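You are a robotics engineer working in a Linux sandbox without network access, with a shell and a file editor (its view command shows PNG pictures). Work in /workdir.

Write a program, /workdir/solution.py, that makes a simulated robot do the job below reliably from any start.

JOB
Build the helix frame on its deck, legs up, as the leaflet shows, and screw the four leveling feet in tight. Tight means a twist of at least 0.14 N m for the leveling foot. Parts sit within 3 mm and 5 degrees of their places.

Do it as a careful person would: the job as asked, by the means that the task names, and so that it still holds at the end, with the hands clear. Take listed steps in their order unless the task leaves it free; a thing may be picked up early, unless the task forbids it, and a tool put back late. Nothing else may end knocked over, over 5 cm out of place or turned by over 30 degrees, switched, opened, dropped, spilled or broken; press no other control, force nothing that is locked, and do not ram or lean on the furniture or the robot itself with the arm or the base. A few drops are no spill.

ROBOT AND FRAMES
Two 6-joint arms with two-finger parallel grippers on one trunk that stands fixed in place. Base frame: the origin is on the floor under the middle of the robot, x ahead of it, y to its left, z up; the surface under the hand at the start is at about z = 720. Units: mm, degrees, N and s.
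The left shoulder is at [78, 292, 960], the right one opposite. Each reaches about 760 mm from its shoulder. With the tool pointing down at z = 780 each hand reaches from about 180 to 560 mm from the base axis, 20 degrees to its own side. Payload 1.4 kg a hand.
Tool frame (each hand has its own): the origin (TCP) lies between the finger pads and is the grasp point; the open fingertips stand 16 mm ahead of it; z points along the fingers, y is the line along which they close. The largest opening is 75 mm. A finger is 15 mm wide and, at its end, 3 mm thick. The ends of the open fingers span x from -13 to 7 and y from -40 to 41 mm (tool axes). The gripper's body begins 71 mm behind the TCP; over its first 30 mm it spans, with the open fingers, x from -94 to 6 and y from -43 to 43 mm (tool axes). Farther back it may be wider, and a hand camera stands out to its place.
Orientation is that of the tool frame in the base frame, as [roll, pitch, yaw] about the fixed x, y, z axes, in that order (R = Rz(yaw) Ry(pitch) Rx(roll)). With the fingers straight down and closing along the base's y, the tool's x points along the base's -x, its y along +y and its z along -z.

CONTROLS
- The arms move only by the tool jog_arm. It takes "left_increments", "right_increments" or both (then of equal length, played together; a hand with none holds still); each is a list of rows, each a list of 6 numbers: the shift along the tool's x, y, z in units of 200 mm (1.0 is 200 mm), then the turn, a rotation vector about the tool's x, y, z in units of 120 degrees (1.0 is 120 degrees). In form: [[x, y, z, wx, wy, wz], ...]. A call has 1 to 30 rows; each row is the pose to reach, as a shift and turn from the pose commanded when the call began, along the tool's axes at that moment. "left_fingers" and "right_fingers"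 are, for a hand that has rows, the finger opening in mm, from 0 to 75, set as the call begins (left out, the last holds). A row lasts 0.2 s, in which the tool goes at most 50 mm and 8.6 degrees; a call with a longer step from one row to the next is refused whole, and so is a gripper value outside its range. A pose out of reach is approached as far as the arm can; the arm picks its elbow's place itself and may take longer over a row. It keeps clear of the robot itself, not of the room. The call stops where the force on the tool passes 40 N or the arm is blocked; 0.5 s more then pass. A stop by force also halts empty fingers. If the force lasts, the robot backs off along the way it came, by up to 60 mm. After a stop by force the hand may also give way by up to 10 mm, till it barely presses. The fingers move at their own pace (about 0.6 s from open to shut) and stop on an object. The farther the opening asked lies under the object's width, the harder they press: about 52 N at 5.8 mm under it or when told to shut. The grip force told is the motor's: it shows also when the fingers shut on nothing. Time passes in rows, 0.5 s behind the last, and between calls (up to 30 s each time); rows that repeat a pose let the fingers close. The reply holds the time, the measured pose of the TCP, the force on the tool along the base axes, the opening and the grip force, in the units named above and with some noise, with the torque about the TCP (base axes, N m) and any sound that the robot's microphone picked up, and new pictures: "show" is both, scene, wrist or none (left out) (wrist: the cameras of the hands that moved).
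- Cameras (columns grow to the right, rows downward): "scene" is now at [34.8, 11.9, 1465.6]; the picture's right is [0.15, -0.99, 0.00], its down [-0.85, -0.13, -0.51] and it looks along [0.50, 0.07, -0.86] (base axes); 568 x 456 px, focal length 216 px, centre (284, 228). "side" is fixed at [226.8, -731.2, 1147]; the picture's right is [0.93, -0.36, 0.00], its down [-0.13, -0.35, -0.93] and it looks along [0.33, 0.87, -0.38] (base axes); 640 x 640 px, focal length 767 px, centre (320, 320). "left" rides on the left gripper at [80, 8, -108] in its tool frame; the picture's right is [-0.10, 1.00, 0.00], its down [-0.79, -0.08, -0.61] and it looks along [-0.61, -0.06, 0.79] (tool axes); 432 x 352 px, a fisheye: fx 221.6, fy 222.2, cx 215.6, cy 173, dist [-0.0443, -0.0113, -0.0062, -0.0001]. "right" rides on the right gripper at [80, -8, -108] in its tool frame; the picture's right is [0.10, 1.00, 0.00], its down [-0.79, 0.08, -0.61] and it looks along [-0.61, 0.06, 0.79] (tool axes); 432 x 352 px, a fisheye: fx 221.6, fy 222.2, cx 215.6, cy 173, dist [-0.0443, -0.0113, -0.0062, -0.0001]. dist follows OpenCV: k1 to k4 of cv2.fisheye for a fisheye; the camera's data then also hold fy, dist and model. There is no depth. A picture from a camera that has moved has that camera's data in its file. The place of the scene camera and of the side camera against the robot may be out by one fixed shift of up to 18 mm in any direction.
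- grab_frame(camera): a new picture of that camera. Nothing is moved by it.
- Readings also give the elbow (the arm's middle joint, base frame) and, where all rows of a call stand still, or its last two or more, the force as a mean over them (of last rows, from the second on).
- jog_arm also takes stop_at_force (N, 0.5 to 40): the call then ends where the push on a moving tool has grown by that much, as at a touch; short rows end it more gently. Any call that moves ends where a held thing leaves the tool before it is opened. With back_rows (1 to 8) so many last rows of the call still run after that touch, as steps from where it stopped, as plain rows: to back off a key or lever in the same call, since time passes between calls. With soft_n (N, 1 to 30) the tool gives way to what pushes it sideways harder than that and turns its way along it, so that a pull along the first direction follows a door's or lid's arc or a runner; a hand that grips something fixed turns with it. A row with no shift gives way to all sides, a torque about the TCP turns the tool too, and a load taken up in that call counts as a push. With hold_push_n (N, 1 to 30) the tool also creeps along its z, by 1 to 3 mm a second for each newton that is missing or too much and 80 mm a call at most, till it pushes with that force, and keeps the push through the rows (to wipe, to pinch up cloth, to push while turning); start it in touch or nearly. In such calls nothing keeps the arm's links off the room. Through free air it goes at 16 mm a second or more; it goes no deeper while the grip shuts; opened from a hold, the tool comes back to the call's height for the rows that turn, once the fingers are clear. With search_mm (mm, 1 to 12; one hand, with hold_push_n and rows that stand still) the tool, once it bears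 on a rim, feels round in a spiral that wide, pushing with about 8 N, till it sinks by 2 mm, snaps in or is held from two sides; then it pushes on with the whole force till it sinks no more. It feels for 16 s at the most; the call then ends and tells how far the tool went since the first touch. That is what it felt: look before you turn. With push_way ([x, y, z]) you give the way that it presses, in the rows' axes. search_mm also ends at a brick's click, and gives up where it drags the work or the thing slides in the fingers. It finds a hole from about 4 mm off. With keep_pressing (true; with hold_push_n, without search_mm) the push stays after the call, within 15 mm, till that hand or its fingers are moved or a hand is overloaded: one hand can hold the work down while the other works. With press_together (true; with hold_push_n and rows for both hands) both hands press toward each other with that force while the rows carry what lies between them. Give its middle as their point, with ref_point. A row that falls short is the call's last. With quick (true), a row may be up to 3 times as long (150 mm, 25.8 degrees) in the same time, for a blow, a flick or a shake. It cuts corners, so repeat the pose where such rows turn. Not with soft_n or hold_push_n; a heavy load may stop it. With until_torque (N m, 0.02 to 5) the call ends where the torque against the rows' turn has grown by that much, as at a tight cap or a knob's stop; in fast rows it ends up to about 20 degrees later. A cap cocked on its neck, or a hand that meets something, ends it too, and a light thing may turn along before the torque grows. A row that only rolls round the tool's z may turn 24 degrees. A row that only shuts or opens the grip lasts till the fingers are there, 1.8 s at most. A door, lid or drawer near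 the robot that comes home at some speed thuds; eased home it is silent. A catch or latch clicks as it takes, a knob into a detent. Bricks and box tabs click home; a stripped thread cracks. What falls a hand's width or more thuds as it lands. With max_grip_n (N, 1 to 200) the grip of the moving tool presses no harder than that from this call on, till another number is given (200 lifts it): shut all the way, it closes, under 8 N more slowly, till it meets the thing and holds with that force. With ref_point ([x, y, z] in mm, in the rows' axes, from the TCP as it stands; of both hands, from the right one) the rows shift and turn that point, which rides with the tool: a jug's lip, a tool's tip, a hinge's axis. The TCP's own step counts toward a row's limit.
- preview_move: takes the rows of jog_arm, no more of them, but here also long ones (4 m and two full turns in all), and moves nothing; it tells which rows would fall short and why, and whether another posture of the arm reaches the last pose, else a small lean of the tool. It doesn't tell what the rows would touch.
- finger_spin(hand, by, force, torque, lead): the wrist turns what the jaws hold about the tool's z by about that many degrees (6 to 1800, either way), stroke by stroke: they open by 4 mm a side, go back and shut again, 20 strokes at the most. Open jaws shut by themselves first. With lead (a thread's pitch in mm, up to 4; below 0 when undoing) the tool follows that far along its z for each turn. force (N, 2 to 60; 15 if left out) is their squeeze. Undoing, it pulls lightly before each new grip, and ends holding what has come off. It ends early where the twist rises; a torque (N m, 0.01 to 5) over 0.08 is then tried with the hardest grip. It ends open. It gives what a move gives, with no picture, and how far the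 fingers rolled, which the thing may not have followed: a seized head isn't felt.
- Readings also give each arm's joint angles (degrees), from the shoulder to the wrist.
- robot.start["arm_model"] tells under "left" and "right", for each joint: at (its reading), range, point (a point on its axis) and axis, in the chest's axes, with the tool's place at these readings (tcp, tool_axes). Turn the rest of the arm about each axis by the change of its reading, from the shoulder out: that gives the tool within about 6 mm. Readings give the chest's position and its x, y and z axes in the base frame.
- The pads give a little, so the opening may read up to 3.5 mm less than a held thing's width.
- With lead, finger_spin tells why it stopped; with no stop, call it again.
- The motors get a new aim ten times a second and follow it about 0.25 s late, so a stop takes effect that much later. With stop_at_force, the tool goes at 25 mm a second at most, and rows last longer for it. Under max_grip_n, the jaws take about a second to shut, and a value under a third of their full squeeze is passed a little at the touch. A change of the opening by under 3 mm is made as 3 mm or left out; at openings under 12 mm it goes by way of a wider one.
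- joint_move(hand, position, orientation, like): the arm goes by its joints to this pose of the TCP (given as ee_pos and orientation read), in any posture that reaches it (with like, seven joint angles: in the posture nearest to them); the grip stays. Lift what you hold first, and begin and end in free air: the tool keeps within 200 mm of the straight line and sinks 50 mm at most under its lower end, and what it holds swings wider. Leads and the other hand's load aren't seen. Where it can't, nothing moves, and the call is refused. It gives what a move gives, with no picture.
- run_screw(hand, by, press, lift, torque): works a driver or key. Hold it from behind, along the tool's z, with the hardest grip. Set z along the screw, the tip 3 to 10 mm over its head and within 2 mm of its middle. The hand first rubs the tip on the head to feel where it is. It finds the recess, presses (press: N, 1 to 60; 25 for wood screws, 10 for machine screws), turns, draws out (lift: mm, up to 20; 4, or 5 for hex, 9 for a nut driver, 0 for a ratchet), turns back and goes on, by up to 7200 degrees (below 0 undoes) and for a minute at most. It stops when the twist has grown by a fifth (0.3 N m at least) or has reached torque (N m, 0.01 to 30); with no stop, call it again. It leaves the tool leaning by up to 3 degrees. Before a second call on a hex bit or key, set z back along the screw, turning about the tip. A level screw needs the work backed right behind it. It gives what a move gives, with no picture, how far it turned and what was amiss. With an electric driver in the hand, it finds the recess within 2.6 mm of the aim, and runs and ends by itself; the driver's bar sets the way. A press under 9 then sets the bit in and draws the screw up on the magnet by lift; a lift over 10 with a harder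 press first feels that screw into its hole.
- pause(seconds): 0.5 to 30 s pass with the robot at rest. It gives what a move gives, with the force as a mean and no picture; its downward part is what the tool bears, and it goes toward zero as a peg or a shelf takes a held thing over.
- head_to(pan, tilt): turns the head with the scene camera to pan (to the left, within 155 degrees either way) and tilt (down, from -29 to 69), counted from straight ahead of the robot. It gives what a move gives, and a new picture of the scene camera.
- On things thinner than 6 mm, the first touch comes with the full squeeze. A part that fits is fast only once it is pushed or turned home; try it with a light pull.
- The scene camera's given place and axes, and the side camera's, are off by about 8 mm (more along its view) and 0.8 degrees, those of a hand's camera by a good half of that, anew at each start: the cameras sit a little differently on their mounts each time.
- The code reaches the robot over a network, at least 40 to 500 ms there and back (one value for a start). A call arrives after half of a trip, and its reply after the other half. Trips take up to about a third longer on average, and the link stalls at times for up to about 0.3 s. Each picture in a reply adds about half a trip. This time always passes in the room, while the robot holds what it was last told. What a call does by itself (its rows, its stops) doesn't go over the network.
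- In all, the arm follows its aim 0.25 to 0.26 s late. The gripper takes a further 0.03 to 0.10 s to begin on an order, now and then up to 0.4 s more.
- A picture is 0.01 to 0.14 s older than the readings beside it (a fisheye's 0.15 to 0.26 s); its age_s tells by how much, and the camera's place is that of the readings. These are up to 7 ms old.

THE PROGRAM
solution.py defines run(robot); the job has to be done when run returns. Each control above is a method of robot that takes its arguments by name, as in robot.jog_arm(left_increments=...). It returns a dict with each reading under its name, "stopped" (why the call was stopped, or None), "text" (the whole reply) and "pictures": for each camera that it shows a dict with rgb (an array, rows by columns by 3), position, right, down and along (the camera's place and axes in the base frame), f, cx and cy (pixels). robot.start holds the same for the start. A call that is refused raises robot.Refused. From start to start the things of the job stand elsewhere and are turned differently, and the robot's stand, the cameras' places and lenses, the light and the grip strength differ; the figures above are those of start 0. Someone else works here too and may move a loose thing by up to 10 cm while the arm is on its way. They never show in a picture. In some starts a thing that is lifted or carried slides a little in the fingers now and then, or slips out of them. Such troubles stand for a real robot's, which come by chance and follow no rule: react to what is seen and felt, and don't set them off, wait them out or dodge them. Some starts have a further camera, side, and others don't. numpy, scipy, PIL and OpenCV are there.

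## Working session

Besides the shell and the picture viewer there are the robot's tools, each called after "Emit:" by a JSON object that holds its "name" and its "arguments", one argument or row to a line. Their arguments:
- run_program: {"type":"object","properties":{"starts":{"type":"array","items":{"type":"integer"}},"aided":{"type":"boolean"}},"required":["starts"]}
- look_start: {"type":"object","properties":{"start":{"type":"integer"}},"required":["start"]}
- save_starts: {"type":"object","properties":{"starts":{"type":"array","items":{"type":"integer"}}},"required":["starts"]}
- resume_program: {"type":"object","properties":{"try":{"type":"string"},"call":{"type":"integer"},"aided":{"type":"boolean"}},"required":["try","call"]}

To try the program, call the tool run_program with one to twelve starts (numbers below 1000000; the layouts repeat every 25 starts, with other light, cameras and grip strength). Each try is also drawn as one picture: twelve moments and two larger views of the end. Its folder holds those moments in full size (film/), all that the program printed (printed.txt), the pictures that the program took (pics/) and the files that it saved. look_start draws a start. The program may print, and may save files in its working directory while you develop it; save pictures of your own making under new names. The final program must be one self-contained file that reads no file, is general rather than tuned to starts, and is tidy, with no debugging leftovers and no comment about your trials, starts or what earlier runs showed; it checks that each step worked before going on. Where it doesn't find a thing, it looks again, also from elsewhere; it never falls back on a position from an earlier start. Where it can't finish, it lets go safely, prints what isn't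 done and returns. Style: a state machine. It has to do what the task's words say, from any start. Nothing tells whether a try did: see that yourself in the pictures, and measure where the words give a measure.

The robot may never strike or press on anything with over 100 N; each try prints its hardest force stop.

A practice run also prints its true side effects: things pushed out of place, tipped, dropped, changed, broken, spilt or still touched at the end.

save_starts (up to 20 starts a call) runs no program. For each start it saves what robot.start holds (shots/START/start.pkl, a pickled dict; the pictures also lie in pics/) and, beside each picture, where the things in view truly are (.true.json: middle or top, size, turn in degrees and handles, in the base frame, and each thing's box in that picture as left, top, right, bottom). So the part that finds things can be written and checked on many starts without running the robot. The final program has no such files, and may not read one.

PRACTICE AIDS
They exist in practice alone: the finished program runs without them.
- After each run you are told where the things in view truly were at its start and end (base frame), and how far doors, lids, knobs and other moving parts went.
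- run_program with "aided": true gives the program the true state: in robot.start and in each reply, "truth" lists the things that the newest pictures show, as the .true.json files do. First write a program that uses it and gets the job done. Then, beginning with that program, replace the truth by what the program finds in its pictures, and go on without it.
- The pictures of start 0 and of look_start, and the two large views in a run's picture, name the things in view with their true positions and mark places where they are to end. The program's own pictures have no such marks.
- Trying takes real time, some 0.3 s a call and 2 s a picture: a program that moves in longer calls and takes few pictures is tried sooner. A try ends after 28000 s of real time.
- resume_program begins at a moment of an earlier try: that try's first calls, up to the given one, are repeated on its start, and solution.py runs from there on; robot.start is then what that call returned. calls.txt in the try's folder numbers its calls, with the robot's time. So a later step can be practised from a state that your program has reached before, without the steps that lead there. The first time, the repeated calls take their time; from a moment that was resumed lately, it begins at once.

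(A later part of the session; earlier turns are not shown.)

```bash
cd /workdir/dev && wc -l src/*.py && cat mk.sh && cat src/10_geom.py src/20_shape.py src/25_parts.py
```

```text
   121 src/10_geom.py
   112 src/20_shape.py
   136 src/25_parts.py
   247 src/30_view.py
    77 src/40_kin.py
   226 src/50_world.py
    70 src/55_survey.py
   138 src/60_arm.py
    31 src/62_relief.py
   136 src/63_feet.py
   321 src/65_plan.py
    45 src/70_screw.py
   633 src/90_job.py
  2293 total
cd /workdir/dev; MAIN=1 python3 build.py rec.py spy.py "$@"
import collections
import functools
import itertools
import math

import cv2
import numpy as np
from scipy import ndimage
from scipy.spatial import cKDTree, distance
from scipy.spatial.transform import Rotation

# ---------------------------------------------------------------- geometry

EX, EY, EZ = np.eye(3)


def rot(vector):
    """Rotation matrix of a rotation vector given in degrees."""
    return cv2.Rodrigues(np.radians(np.asarray(vector, float)))[0]


def rotvec(matrix):
    """Rotation vector, in degrees, of a rotation matrix."""
    m = matrix
    v = np.array([m[2, 1] - m[1, 2], m[0, 2] - m[2, 0], m[1, 0] - m[0, 1]]) / 2
    sine, cosine = norm(v), (np.trace(m) - 1) / 2
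    if sine < 1e-6:
        return np.degrees(v if cosine > 0 else cv2.Rodrigues(np.ascontiguousarray(m))[0].ravel())
    return v / sine * math.degrees(math.atan2(sine, cosine))


def from_euler(angles):
    return rot(angles[2] * EZ) @ rot(angles[1] * EY) @ rot(angles[0] * EX)


def to_euler(m):
    return np.degrees([math.atan2(m[2, 1], m[2, 2]), -math.asin(np.clip(m[2, 0], -1, 1)), math.atan2(m[1, 0], m[0, 0])])


def norm(v):
    return math.sqrt(float(np.dot(v, v)))


def unit(v):
    return np.asarray(v, float) / (norm(v) + 1e-12)


def rigid(matrix=None, place=(0, 0, 0)):
    pose = np.eye(4)
    if matrix is not None:
        pose[:3, :3] = matrix
    pose[:3, 3] = place
    return pose


def shift(x=0.0, y=0.0, z=0.0):
    return rigid(None, (x, y, z))


def turn(x=0.0, y=0.0, z=0.0):
    return rigid(rot((x, y, z)))


def planar(x, y, z, yaw):
    return rigid(rot((0, 0, yaw)), (x, y, z))


def twist(six):
    return rigid(rot(six[3:6]), six[:3])


def inv(pose):
    return rigid(pose[:3, :3].T, -pose[:3, :3].T @ pose[:3, 3])


def carry(pose, points):
    return np.asarray(points, float) @ pose[:3, :3].T + pose[:3, 3]


def gap(start, goal):
    """Shift and turn from one pose to another, along the axes that both are given in."""
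    return np.r_[goal[:3, 3] - start[:3, 3], rotvec(goal[:3, :3] @ start[:3, :3].T)]


def nudge(pose, six):
    """The pose shifted, and turned about its own origin, along the outer axes."""
    return rigid(rot(six[3:6]) @ pose[:3, :3], pose[:3, 3] + six[:3])


def between(start, goal, share):
    return nudge(start, gap(start, goal) * share)


def yaw_of(pose):
    return math.degrees(math.atan2(pose[1, 0], pose[0, 0]))


def wrap(angle, period=360.0):
    return (angle + period / 2) % period - period / 2


def carry_all(poses, points):
    """The points under each of many poses."""
    return points @ np.swapaxes(poses[..., :3, :3], -1, -2) + poses[..., None, :3, 3]


def aligned(pose, axis):
    """The pose, turned the shortest way till its z lies along axis."""
    hinge = np.cross(pose[:3, 2], axis)
    angle = math.degrees(math.atan2(norm(hinge), pose[:3, 2] @ axis))
    return nudge(pose, np.r_[0, 0, 0, (unit(hinge) if norm(hinge) > 1e-6 else pose[:3, 0]) * angle])


def down(place, yaw=0.0, tilt=0.0):
    """A tool pose with the fingers pointing down, tilted about their closing line."""
    return rigid(rot((0, 0, yaw)) @ rot((0, 180 - tilt, 0)), place)


def square_up(matrix):
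    u, _, vt = np.linalg.svd(np.asarray(matrix, float))
    return u @ vt
# ---------------------------------------------------------------- shapes

ORANGE = (0.8, 0.0, -0.6)  # colour directions in which a top face stands out
LIGHT = (0.45, 0.8, 0.4)


def box(x, y, z):
    return [[min(x), min(y), min(z)], [max(x), max(y), max(z)]]


def corners(block):
    return np.array(list(itertools.product(*np.transpose(block))), float)


def span(middle, size):
    return middle - size / 2, middle + size / 2


def within(points, boxes, margin=0.0):
    if not len(boxes):
        return np.zeros(len(points), bool)
    p = points[:, None]
    return ((p > boxes[:, 0] - margin) & (p < boxes[:, 1] + margin)).all(2).any(1)


class Shape:
    """A body made of boxes less holes, with points spread along its outer edges."""

    black = False

    def __init__(self, boxes, holes=(), step=4.0, tint=LIGHT, keep=None, extras=()):
        self.boxes = np.array(boxes, float).reshape(-1, 2, 3)
        self.blocks = np.array([corners(block) for block in [*boxes, *extras]])
        self.holes = np.array(holes, float).reshape(-1, 2, 3)
        found = [np.zeros((0, 12))]
        for low, high in [*self.boxes, *self.holes]:
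            for axis in range(3):
                found += self._edges_along(low, high, axis, step)
        rows = np.unique(np.vstack(found).round(3), axis=0)
        if keep is not None:
            rows = rows[keep(rows[:, :3], rows[:, 3:6], rows[:, 6:9])]
        self.points, self.along, self.face, self.flank = (rows[:, i:i + 3] for i in (0, 3, 6, 9))
        self.tint = np.broadcast_to(tint(self.points) if callable(tint) else tint, self.points.shape)
        self.signed, self.flat = self.face[:, 2] > 0.5, np.zeros(len(rows), bool)
        self.whole = self
        self.skin = np.vstack([np.linspace(a, b, 2 + int(norm(b - a) / 15)) for block in self.blocks
                               for a, b in itertools.combinations(block, 2) if (a != b).sum() == 1])

    def add_ring(self, radius, tint):
        """Adds the rim of a round mark in the middle of the level z = 0."""
        angles = np.arange(0, 2 * math.pi, 1.6 / radius)
        outward = np.c_[np.cos(angles), np.sin(angles), 0 * angles]
        ring = dict(points=radius * outward, along=np.cross(EZ, outward), face=EZ, flank=outward, tint=tint)
        for name, rows in ring.items():
            setattr(self, name, np.vstack([getattr(self, name), np.broadcast_to(rows, outward.shape)]))
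        self.signed, self.flat = np.r_[self.signed, angles >= 0], np.r_[self.flat, angles >= 0]

    def solid(self, points):
        return within(points, self.boxes) & ~within(points, self.holes)

    def _edges_along(self, low, high, axis, step):
        """Rows of point, direction and the normals of both faces; a top face comes first."""
        a, b = [i for i in (2, 1, 0) if i != axis]
        eye = np.eye(3)
        length = high[axis] - low[axis]
        count = max(1, round(length / step))
        signs = list(itertools.product((1, -1), repeat=2))
        out = []
        for at_a, at_b in itertools.product((low[a], high[a]), (low[b], high[b])):
            p = np.zeros((count, 3))
            p[:, axis] = low[axis] + (np.arange(count) + 0.5) * length / count
            p[:, a], p[:, b] = at_a, at_b
            filled = np.array([self.solid(p + 0.05 * (i * eye[a] + j * eye[b])) for i, j in signs])
            for (i, j), here in zip(signs, filled):
                q = p[here & (filled.sum(0) == 1)]
                out.append(np.hstack([q, np.tile([*eye[axis], *(-i * eye[a]), *(-j * eye[b])], (len(q), 1))]))
        return out

    def hides(self, eye, points):
        """Which points lie behind this body as seen from eye, all in its own frame."""
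        ray = points - eye
        reach = np.linalg.norm(ray, axis=1)
        ray = ray / reach[:, None]
        ray[abs(ray) < 1e-9] = 1e-9

        def crossing(boxes, grow):
            t0 = (boxes[:, 0] - grow - eye) / ray[:, None]
            t1 = (boxes[:, 1] + grow - eye) / ray[:, None]
            return np.minimum(t0, t1).max(2), np.maximum(t0, t1).min(2)

        enter, leave = crossing(self.boxes, -0.1)
        leave = np.minimum(leave, reach[:, None] - 0.5)
        hit = (enter < leave) & (leave > 0)
        if len(self.holes):
            h_in, h_out = crossing(self.holes, 0.1)
            hit &= ~((h_in[:, None] <= enter[..., None]) & (h_out[:, None] >= leave[..., None])).any(2)
        return hit.any(1)


class Outline:
    """Edge points given one by one: each on the rim of a face, with the flank pointing off it."""

    def __init__(self, points, along, face, flank, tint, black=False):
        self.points = np.asarray(points, float)
        self.along, self.face, self.flank, self.tint = (
            np.broadcast_to(np.asarray(a, float), self.points.shape) for a in (along, face, flank, tint))
        self.signed, self.flat = np.ones(len(self.points), bool), np.zeros(len(self.points), bool)
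        self.black = black

    @staticmethod
    def hides(eye, points):
        return np.zeros(len(points), bool)
# ---------------------------------------------------------------- the parts of the kit

TABLE = 720.0
DECK_TOP = 9.0
FRAME_TOP = DECK_TOP + 40
LONG_ROWS, CROSS_ROWS = (-105.0, 0.0, 105.0), (-135.0, 0.0, 135.0)
POCKETS = [(x, y) for x in (-118.0, 118.0) for y in (-88.0, 88.0)]
LEG_HEIGHT, LEG_WIDTH = 100.0, 24.0
JOIST_WIDTH = 9.0
RACK_FLOOR = 6.0
HEAD, HEAD_RADIUS, STUD, STUD_RADIUS = 13.5, 15.0, 12.0, 4.0  # a foot's origin is the middle of its head
THREAD = 5.0  # how high a foot stands over its seat before it is turned


def top_edges(points, along, face):
    return face[:, 2] > 0.5


def make_deck():
    boxes = [box(span(0, 330), span(0, 270), (0, DECK_TOP))]
    for i, j in itertools.product((1, -1), repeat=2):
        boxes += [box((i * 96.5, i * 105.5), (j * 66.5, j * 99), (DECK_TOP, 41)),
                  box((i * 105.5, i * 129), (j * 66.5, j * 75.5), (DECK_TOP, 41))]
    slots = [box(span(x, 30.4), span(y, 9.3), (-1, DECK_TOP + 0.01)) for x in (-60, 60) for y in LONG_ROWS]
    return Shape(boxes, slots, 3.0, lambda p: np.where(p[:, 2:] < 20, ORANGE, (0, 0.6, 0.8)), top_edges)


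def make_joist(long):
    """A joist along x, with the origin in the middle of its top. Among other wood only its top shows well."""
    thick = span(0, JOIST_WIDTH)
    if long:
        boxes = [box(span(0, 320), thick, (-40, 0))] + [box(span(x, 30), thick, (-47, -40)) for x in (-60, 60)]
        notches = [box(span(x, 9.6), (-6, 6), (-20, 1)) for x in CROSS_ROWS]
    else:
        boxes = [box(span(0, 260), thick, (-40, 0))]
        notches = [box(span(x, 9.6), (-6, 6), (-41, -20)) for x in LONG_ROWS]
    joist = Shape(boxes, notches, 3.0, keep=lambda points, along, face: points[:, 2] > -0.1)
    joist.whole = Shape(boxes, notches, 3.0)
    return joist


def make_leg():
    """A leg with the origin in the middle of its top, where a grey insert with a dark hole sits."""
    leg = Shape([box(span(0, LEG_WIDTH), span(0, LEG_WIDTH), (-LEG_HEIGHT, 0))], step=2.5)
    leg.signed[:] = False
    leg.add_ring(9.2, (-0.6, 0, 0.8))
    leg.add_ring(4.15, np.negative(LIGHT))
    return leg


DECK, LEG = make_deck(), make_leg()
LONG_JOIST, CROSS_JOIST = make_joist(True), make_joist(False)
FOOT = Shape([box(span(0, a), span(0, b), span(0, HEAD)) for a, b in ((30, 12), (23, 23), (12, 30))]
             + [box(span(0, 2 * STUD_RADIUS), span(0, 2 * STUD_RADIUS), (-HEAD / 2 - STUD, 0))],
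             keep=lambda p, along, face: np.zeros(len(p), bool))
JOIST_RACK = Shape([box(span(0, 340), span(0, 250), (0, RACK_FLOOR))], step=5.0, tint=ORANGE, keep=top_edges,
                   extras=[box(span(x, 20), span(0, 250), (0, 28)) for x in (-90, 90)])
LEG_RACK = Shape([box(span(0, 280), span(0, 200), (0, RACK_FLOOR)),
                  box(span(0, 260), span(-50, 50), (RACK_FLOOR, 22)),
                  box(span(0, 260), span(50, 24), (RACK_FLOOR, 22))],
                 step=4.0, tint=lambda p: np.where(p[:, 2:] < 10, ORANGE, LIGHT), keep=top_edges)
JOIST_BERTHS = [("long joist" if i < 3 else "cross joist", shift(0, 42 * i - 105, 55)) for i in range(6)]
LEG_BERTHS = [shift(x, -50, RACK_FLOOR + LEG_HEIGHT) for x in (-105, -35, 35, 105)]

# ---------------------------------------------------------------- the gripper

FINGER_Z = [-52, -45, -30, -15, -10, -5, 5, 14]
FINGER_THICKNESS = [23.85, 21.3, 15.0, 8.65, 7.0, 6.2, 4.4, 2.75]
FINGER_FRONT = 6.5


def make_finger(side):
    """What the hand's camera sees of a finger's outline, with the pad at y = 0."""
    z = np.arange(13.5, -52, -1.5)
    outer = np.c_[z * 0 + FINGER_FRONT, side * np.interp(z, FINGER_Z, FINGER_THICKNESS), z]
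    back = np.linspace((-12.7, 0, 6), (-27.8, 0, -16), 22)
    tip = np.linspace((FINGER_FRONT, side * 0.6, 14.6), (FINGER_FRONT, side * 1.4, 14.6), 3)
    lines = [(outer, EX, side * EY), (back, -side * EY, (-0.82, 0, 0.57)), (tip, EX, EZ)]
    along = np.vstack([np.gradient(line, axis=0) for line, _, _ in lines])
    face, flank = (np.vstack([np.tile(entry[i], (len(entry[0]), 1)) for entry in lines]) for i in (1, 2))
    along /= np.linalg.norm(along, axis=1)[:, None]
    return Outline(np.vstack([outer, back, tip]), along, face, flank, (-0.7, -0.55, -0.4), black=True)


FINGERS = {side: make_finger(side) for side in (1, -1)}


def make_hand_points():
    """Points on the surface of one finger (pad at y = 0, outer side toward +y) and of the body."""
    z = np.array([16, 12, 7, 2, -4, -10, -17, -24, -31, -38, -44, -50, -60, -70])
    back = np.interp(z, [-70, -60, -48, -42, -30, -16, 6, 16], [-55, -102, -102, -80, -55, -33, -15, -8])
    thick = np.interp(z, FINGER_Z, FINGER_THICKNESS)
    finger = [(x, y, h) for h, b, t in zip(z, back, thick)
              for x in np.linspace(7, b, 2 + int((7 - b) / 10)) for y in np.linspace(0, t, 2 + int(t / 10))]
    body = [(x, y, h) for x in np.linspace(-94, 6, 6) for y in np.linspace(-46, 46, 6) for h in (-71, -100)]
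    camera = [(x, y, h) for x in (72, 90, 108) for y in (-24, 0, 24) for h in (-98, -132)]
    stalk = [(x, 0, -116) for x in (10, 30, 50)]
    wrist = [(-44 + 32 * math.cos(a), 32 * math.sin(a), h) for a in np.arange(8) * math.pi / 4
             for h in (-125, -155, -190)]
    return np.array(finger, float), np.array(body + camera + stalk + wrist, float)


FINGER_POINTS, BODY_POINTS = make_hand_points()
HAND_CORNERS = np.array([(x, side * y, z) for side in (1, -1) for x, y, z in (
    (7, 28, 16), (-10, 28, 16), (7, 48, -50), (-102, 48, -48), (-94, 46, -100), (108, 24, -98), (108, 24, -132))], float)


def hand_points(opening):
    finger = FINGER_POINTS + (0, opening / 2, 0)
    return np.vstack([finger, finger * (1, -1, 1), BODY_POINTS])


def mask_hand(view, tool, opening):
    """Takes the hand that carries the camera out of the usable part of its picture."""
    mask = np.zeros(view.usable.shape, np.uint8)
    finger = FINGER_POINTS + (0, opening / 2, 0)
    body = np.array([(x, y, z) for x in (8, -94) for y in np.linspace(-52, 52, 5) for z in (-64, -150)])
    for points in (finger, finger * (1, -1, 1), body):
        pixels = view.pixels(carry(tool, points))
        cv2.fillConvexPoly(mask, cv2.convexHull(np.rint(pixels).astype(np.int32)), 1)
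    view.open = view.inside & (cv2.dilate(mask, np.ones((5, 5), np.uint8)) == 0)
    view.usable = view.usable & view.open


def mask_arm(view, joints, tool, opening):
    """Takes an arm that stands between the camera and the table out of the usable part of a picture."""
    limbs = np.vstack([np.linspace(a, b, 12) for a, b in zip(joints[:4], joints[1:5])])
    hand = carry(tool, hand_points(opening))
    points = carry(inv(view.pose), np.vstack([limbs, hand]))
    radii = np.r_[np.full(len(limbs), 50), np.where(hand_points(opening)[:, 2] > -65, 5, 14)]
    mask = np.zeros(view.usable.shape, np.uint8)
    depths = points[:, 2] if view.dist is None else np.linalg.norm(points, axis=1) * (points[:, 2] > 0)
    for depth, pixel, radius in zip(depths, view.project(points), radii):
        if depth > 30:
            cv2.circle(mask, tuple(int(v) for v in pixel), math.ceil(view.focal[0] * radius / depth), 1, -1)
    view.usable, view.open = view.usable & (mask == 0), view.open & (mask == 0)
```

```bash
cd /workdir/dev && cat src/30_view.py src/40_kin.py
```

```text
# ---------------------------------------------------------------- pictures

class View:
    """One picture with its lens and the camera pose that came with it."""

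    def __init__(self, picture):
        self.rgb = np.asarray(picture["rgb"])
        self.image = cv2.GaussianBlur(self.rgb.astype(np.float32), (0, 0), 0.6)
        self.focal = np.array([picture["f"], picture.get("fy", picture["f"])], float)
        self.centre = np.array([picture["cx"], picture["cy"]], float)
        self.dist = picture.get("dist")
        axes = np.array([picture["right"], picture["down"], picture["along"]], float).T
        self.given = rigid(square_up(axes), picture["position"])
        self.pose = self.given
        self.inside = np.zeros(self.rgb.shape[:2], bool)
        self.inside[3:-3, 3:-3] = True
        if self.dist is not None:
            rows, columns = np.indices(self.inside.shape)
            self.inside &= np.hypot(columns - self.centre[0], rows - self.centre[1]) < 0.95 * self.focal[0]
        self.usable = self.open = self.inside & ~self._robot()

    def _robot(self):
        """The robot's large black parts, and the black corners of a fisheye picture."""
        top = self.image.max(2)
        chroma = top - self.image.min(2)
        white = np.percentile(top, 90)
        dark = ((top < 0.42 * white) & (chroma < 0.3 * top + 4)).astype(np.uint8)
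        dark = cv2.morphologyEx(dark, cv2.MORPH_OPEN, np.ones((2, 2), np.uint8))
        _, labels, stats, _ = cv2.connectedComponentsWithStats(dark)
        large = stats[:, cv2.CC_STAT_AREA] > 2500
        large[0] = False
        return cv2.dilate(large[labels].astype(np.uint8), np.ones((7, 7), np.uint8)) > 0

    def _bend(self, angle):
        t = angle * angle
        k = self.dist
        return angle * (1 + t * (k[0] + t * (k[1] + t * (k[2] + t * k[3]))))

    def project(self, points):
        """Pixels of points given in the camera's frame."""
        xy, z = points[..., :2], points[..., 2:]
        if self.dist is None:
            return xy / np.maximum(z, 1.0) * self.focal + self.centre
        radius = np.linalg.norm(xy, axis=-1, keepdims=True) + 1e-9
        angle = np.arctan2(radius, z)
        bent = self._bend(np.minimum(angle, 1.3)) + np.maximum(angle - 1.3, 0)
        return xy * bent / radius * self.focal + self.centre

    def rays(self, pixels):
        """Unit directions of pixels, in the camera's frame."""
        xy = (np.asarray(pixels, float) - self.centre) / self.focal
        radius = np.linalg.norm(xy, axis=-1, keepdims=True) + 1e-9
        angle = np.arctan(radius)
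        if self.dist is not None:
            grid = np.linspace(0, 1.3, 400)
            angle = np.interp(radius, self._bend(grid), grid)
        return np.concatenate([xy / radius * np.sin(angle), np.cos(angle)], -1)

    def pixels(self, points):
        """Pixels of points given in the base frame."""
        return self.project(carry(inv(self.pose), points))

    def on_level(self, pixels, z):
        """Where the rays of these pixels meet the level z."""
        ray = self.rays(pixels) @ self.pose[:3, :3].T
        eye = self.pose[:3, 3]
        return eye + ray * (z - eye[2]) / np.minimum(ray[..., 2:], -1e-3)

    def sample(self, pixels, image=None):
        image = self.image if image is None else image
        flat = np.asarray(pixels, np.float32).reshape(-1, 2)
        padded = np.zeros((-(-max(len(flat), 1) // 512) * 512, 2), np.float32)
        padded[:len(flat)] = flat
        out = cv2.remap(image, padded.reshape(-1, 512, 2), None, cv2.INTER_LINEAR, borderMode=cv2.BORDER_REPLICATE)
        return out.reshape(-1, *image.shape[2:])[:len(flat)].reshape(*np.shape(pixels)[:-1], *image.shape[2:])

    def clear(self, pixels, mask=None):
        mask = self.usable if mask is None else mask
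        p = np.rint(pixels).astype(int)
        inside = (p >= 0).all(-1) & (p[..., 0] < mask.shape[1]) & (p[..., 1] < mask.shape[0])
        return inside & mask[p[..., 1].clip(0, mask.shape[0] - 1), p[..., 0].clip(0, mask.shape[1] - 1)]


# ---------------------------------------------------------------- fitting shapes to edges

class Trace:
    """The edge points of one shape that a view shows, and where the picture has them."""

    def __init__(self, view, bodies, index):
        shape, pose = bodies[index][:2]
        self.view, self.index, self.pose = view, index, pose
        self.weight = bodies[index][2]
        eye = inv(pose)[:3, 3]
        sight = eye - shape.points
        sight /= np.linalg.norm(sight, axis=1)[:, None]
        face, flank = (sight * shape.face).sum(1), (sight * shape.flank).sum(1)
        pixels = view.project(carry(pose, shape.points))
        self.mask = view.inside if shape.black else view.usable
        pick = np.flatnonzero(((face > 0.1) | (flank > 0.1) & ~shape.flat) & view.clear(pixels, self.mask))
        for other, other_pose, _ in bodies:
            if len(pick) and not shape.black:
                into = inv(other_pose) @ pose
                pick = pick[~other.hides(carry(into, eye), carry(into, shape.points[pick]))]
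        points = shape.points[pick]
        tangent = view.project(carry(pose, points + shape.along[pick])) - pixels[pick]
        scale = np.linalg.norm(tangent, axis=1) + 1e-9
        tangent /= scale[:, None]
        normal = tangent[:, ::-1] * (1, -1)
        outward = ((view.project(carry(pose, points + shape.flank[pick])) - pixels[pick]) * normal).sum(1)
        self.normal = normal * np.where(outward < 0, -1, 1)[:, None]
        self.tangent, self.points, self.pick, self.shape = tangent, points, pick, shape
        self.signed = shape.signed[pick] & ((face[pick] > 0.1) | shape.black)
        self.tint = shape.tint[pick]
        self.trust = np.where(self.signed, 1.0, 0.5) * np.clip(scale / 0.7, 0.15, 1.0)
        self.start = pixels[pick]

    def scan(self, reach):
        """Edge strength along each point's normal, in steps of half a pixel."""
        steps = np.arange(-2 * reach - 2, 2 * reach + 3) / 2
        line = self.start[:, None] + steps[:, None] * self.normal[:, None]
        profile = sum(self.view.sample(line + side * self.tangent[:, None]) for side in (-1.2, 0, 1.2)) / 3
        drop = (profile[:, :-2] - profile[:, 2:]) / (profile[:, 1:-1].mean(2, keepdims=True) + 25)
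        raw = profile[:, :-2] - profile[:, 2:]
        signed = self.signed[:, None]
        self.sharp = np.where(signed, (raw * self.tint[:, None]).sum(2), np.linalg.norm(raw, axis=2))
        self.strength = np.where(signed, (drop * self.tint[:, None]).sum(2), np.linalg.norm(drop, axis=2))
        self.strength = np.maximum(self.strength, 0) * self.view.clear(line[:, 1:-1], self.mask)
        self.steps = steps[1:-1]

    def match(self, reach):
        """Picks the likeliest edge within reach pixels of each point."""
        self.scan(reach)
        s = self.sharp
        peak = (s[:, 1:-1] >= s[:, :-2]) & (s[:, 1:-1] > s[:, 2:])
        strength = np.minimum(self.strength[:, 1:-1], 0.25) * peak
        best = (strength * np.exp(-0.5 * (self.steps[1:-1] / (0.7 * reach)) ** 2)).argmax(1)
        rows = np.arange(len(s))
        a, b, c = (s[rows, best + i] for i in range(3))
        self.offset = self.steps[best + 1] + 0.25 * (a - c) / np.minimum(a - 2 * b + c, -1e-6)
        self.quality = np.clip((strength[rows, best] - 0.025) / 0.1, 0, 1)
        self.offset[self.quality == 0] = 0

    def sensitivity(self):
        """Pixels that each point moves along its normal as the shape shifts and turns (mm, degrees)."""
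        seen = carry(self.pose, self.points)
        slope = np.array([((self.view.project(seen + 0.01 * axis) - self.start) * self.normal).sum(1) / 0.01
                          for axis in np.eye(3)]).T
        return np.hstack([slope, np.radians(np.cross(seen - self.pose[:3, 3], slope))])


class Fit:
    """Fits parameters so that shapes lie on the edges that one or more views show.

    layout(x) gives, for each view, a list of (shape, pose in the camera's frame, weight); a
    shape of weight 0 only hides others. sigma is how far each parameter is likely to be from 0.
    """

    def __init__(self, views, layout, sigma, start=None):
        self.views, self.layout = views, layout
        self.sigma = np.array(sigma, float)
        self.x = np.zeros(len(sigma)) if start is None else np.array(start, float)
        self.motions = None

    def _trace(self):
        self.traces = [(v, Trace(view, bodies, i))
                       for v, (view, bodies) in enumerate(zip(self.views, self.layout(self.x)))
                       for i, body in enumerate(bodies) if body[2] > 0]

    def _jacobian(self):
        if self.motions is None:
            scenes = [self.layout(self.x + step) for step in np.eye(len(self.x)) * 0.01]
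            self.motions = [np.array([gap(t.pose, scene[v][t.index][1]) for scene in scenes]).T / 0.01
                            for v, t in self.traces]
        return np.vstack([t.sensitivity() @ motion for (_, t), motion in zip(self.traces, self.motions)])

    def _joined(self, name):
        return np.concatenate([getattr(t, name) for _, t in self.traces])

    def refine(self, reaches=(6, 4, 3, 2, 2)):
        self.motions = None
        for reach in reaches:
            self._trace()
            for _, trace in self.traces:
                trace.match(reach)
            jacobian, offset = self._jacobian(), self._joined("offset")
            base = np.concatenate([t.quality * t.trust * t.weight for _, t in self.traces])
            step = np.zeros(len(self.x))
            for width in np.geomspace(0.6 * reach, 0.22 * reach, 5):
                weight = base / (1 + ((offset - jacobian @ step) / width) ** 2) ** 2
                self.normal = jacobian.T @ (jacobian * weight[:, None]) + np.diag(self.sigma ** -2)
                step = np.linalg.solve(self.normal, jacobian.T @ (weight * offset) - self.x / self.sigma ** 2)
            self.x = self.x + step
            rest = np.split(offset - jacobian @ step, np.cumsum([len(t.points) for _, t in self.traces])[:-1])
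            for (_, trace), residual in zip(self.traces, rest):
                trace.residual = residual
                trace.good = (abs(residual) < 0.8) & (trace.quality > 0.15)
        self.spread = np.sqrt(np.diag(np.linalg.inv(self.normal)))
        return self

    def support(self, index=None, view=None):
        """The share of the visible edge that was found where it should be, and its amount."""
        chosen = [t for v, t in self.traces if index in (None, t.index) and view in (None, v)]
        found = sum((t.trust * t.good).sum() for t in chosen)
        return found / (sum(t.trust.sum() for t in chosen) + 1e-6), found

    def search(self, scale=1.0, reach=24, seeds=3, draws=1500):
        """Looks for the best fit within about scale times sigma of the present parameters."""
        self._trace()
        for _, trace in self.traces:
            trace.scan(reach)
        trust = np.concatenate([t.trust * t.weight for _, t in self.traces]).astype(np.float32)
        if len(trust) < 10:
            return self.refine((2,))
        strength = np.minimum(self._joined("strength"), 0.15)
        jacobian = (2 * self._jacobian()).astype(np.float32)
        rng = np.random.default_rng(0)
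        few = rng.permutation(len(trust))[:400]
        strength, jacobian, trust = strength[few], jacobian[few], trust[few]
        rows, middle = np.arange(len(few))[:, None], strength.shape[1] // 2
        sigma = self.sigma * scale

        def scores(steps, blur):
            table = ndimage.gaussian_filter1d(ndimage.maximum_filter1d(strength, int(blur) + 1), blur, mode="constant")
            table[:, [0, -1]] = 0
            at = np.rint(jacobian @ steps.T.astype(np.float32) + middle).astype(int).clip(0, 2 * middle)
            return trust @ table[rows, at] / trust.sum() - 0.0005 * ((steps / sigma) ** 2).sum(1)

        steps = rng.normal(size=(draws, len(sigma))) * sigma
        steps[0] = 0
        for blur in (6.0, 4.0, 3.0, 2.0):
            steps = steps[np.argsort(-scores(steps, blur))[:draws // 25]]
            shape = np.linalg.inv(jacobian.T @ jacobian / (len(few) * blur ** 2) + np.diag(sigma ** -2.0))
            jitter = rng.normal(size=(len(steps) * 24, len(sigma))) @ np.linalg.cholesky(shape).T * 0.6
            steps = np.vstack([steps, np.repeat(steps, 24, axis=0) + jitter])
        starts = []
        for step in steps[np.argsort(-scores(steps, 2.0))]:
            if all(np.std(jacobian @ (step - other)) > 5 for other in starts):
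                starts.append(step)
            if len(starts) == seeds:
                break
        origin, results = self.x, []
        for step in starts:
            self.x = origin + step
            share, amount = self.refine((5, 3, 2)).support()
            results.append((share * amount ** 0.5, self.x))
        self.x = max(results, key=lambda result: result[0])[1]
        return self.refine((3, 2, 2))
# ---------------------------------------------------------------- arm kinematics

JOINTS = [0, 1, 3, 4, 5, 6]  # of the seven readings, those that belong to real joints


class Chain:
    """Kinematics of one arm: a turning base, three hinges in one plane and a two-axis wrist."""

    def __init__(self, model, chest):
        self.at = np.array(model["at"])[JOINTS]
        self.axes = np.array([unit(model["axis"][i]) for i in JOINTS])
        self.points = np.array(model["point"])[JOINTS] + chest
        self.limits = np.array(model["range"])[JOINTS]
        self.home = rigid(square_up(np.array(model["tool_axes"]).T), np.array(model["tcp"]) + chest)
        self.sign = round(self.axes[0, 2])
        tool, points, _ = self.links([0, 0, 90, 0, 90, 0])
        self.base = np.array([*points[0, :2], points[1, 2]])
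        self.shoulder = points[1, 0] - points[0, 0]
        self.upper = points[2, 2] - points[1, 2]
        fore = points[3] - points[2]
        self.fore, self.crook = norm(fore), math.degrees(math.atan2(fore[2], fore[0]))
        self.wrist = points[4, 0] - points[3, 0]
        self.centre = carry(inv(tool), [points[4, 0], points[3, 1], points[3, 2]])

    def links(self, angles):
        """The tool's pose, and a point and the axis of each joint."""
        pose, points, axes = np.eye(4), [], []
        for point, axis, angle in zip(self.points, self.axes, np.asarray(angles) - self.at):
            points.append(carry(pose, point))
            axes.append(pose[:3, :3] @ axis)
            matrix = rot(axis * angle)
            pose = pose @ rigid(matrix, point - matrix @ point)
        return pose @ self.home, np.array(points), np.array(axes)

    def pose(self, angles):
        return self.links(angles)[0]

    def jacobian(self, angles):
        tool, points, axes = self.links(angles)
        return np.vstack([np.radians(np.cross(axes, tool[:3, 3] - points)).T, axes.T])

    def sharpen(self, angles, pose):
        """The coarsely rounded joint readings, refined by the tool's pose as read."""
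        jacobian = self.jacobian(angles)
        return angles + np.linalg.solve(jacobian.T @ jacobian + np.eye(6), jacobian.T @ gap(self.pose(angles), pose))

    def weight(self, angles):
        """Roughly the torque, in N m, that the arm's own weight puts on each joint."""
        tool, points, axes = self.links(angles)
        centres = np.array([points[0], (points[1] + points[2]) / 2, (points[2] + points[3]) / 2,
                            (points[3] + points[4]) / 2, points[5], carry(tool, (-44, 0, -85))])
        mass = np.triu(np.tile([0, 1.5, 1.0, 0.45, 0.4, 0.6], (6, 1)))
        lever = mass @ centres - mass.sum(1)[:, None] * points
        return 9.81e-3 * (lever[:, 0] * axes[:, 1] - lever[:, 1] * axes[:, 0])

    def solve(self, poses):
        """Joint angles for tool poses, and the length of arm that is left to stretch."""
        x, y, z = np.moveaxis(poses[..., :3, :3] @ self.centre + poses[..., :3, 3] - self.base, -1, 0)
        swing = np.arctan2(y, x)
        c, s = np.cos(swing)[..., None], np.sin(swing)[..., None]
        ahead, aside = c * poses[..., 0, :3] + s * poses[..., 1, :3], c * poses[..., 1, :3] - s * poses[..., 0, :3]
        dip = np.arctan2(-poses[..., 2, 2], ahead[..., 2])
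        side = np.arcsin(np.clip(aside[..., 2], -1, 1))
        roll = np.arctan2(aside[..., 0], aside[..., 1])
        out = np.hypot(x, y) - self.shoulder - self.wrist * np.cos(dip)
        up = z + self.wrist * np.sin(dip)
        stretch = np.hypot(out, up)
        cosine = (stretch ** 2 - self.upper ** 2 - self.fore ** 2) / (2 * self.upper * self.fore)
        bend = np.arccos(np.clip(cosine, -1, 1))
        lean = np.arctan2(out, up) - np.arctan2(self.fore * np.sin(bend), self.upper + self.fore * np.cos(bend))
        angles = np.stack([self.sign * swing, lean, bend, dip - lean - bend, -self.sign * side, self.sign * roll], -1)
        return np.degrees(angles) + (0, 0, self.crook, 90 - self.crook, 90, 0), self.upper + self.fore - stretch

    def room(self, angles, spare):
        """How far, roughly in degrees, a posture is from limits and awkward ones (below 0: out of reach)."""
        ends = np.minimum(angles - self.limits[:, 0], self.limits[:, 1] - angles).min(-1)
        return np.minimum(np.minimum(ends, spare / 2), 72 - abs(angles[..., 4] - 90))
```

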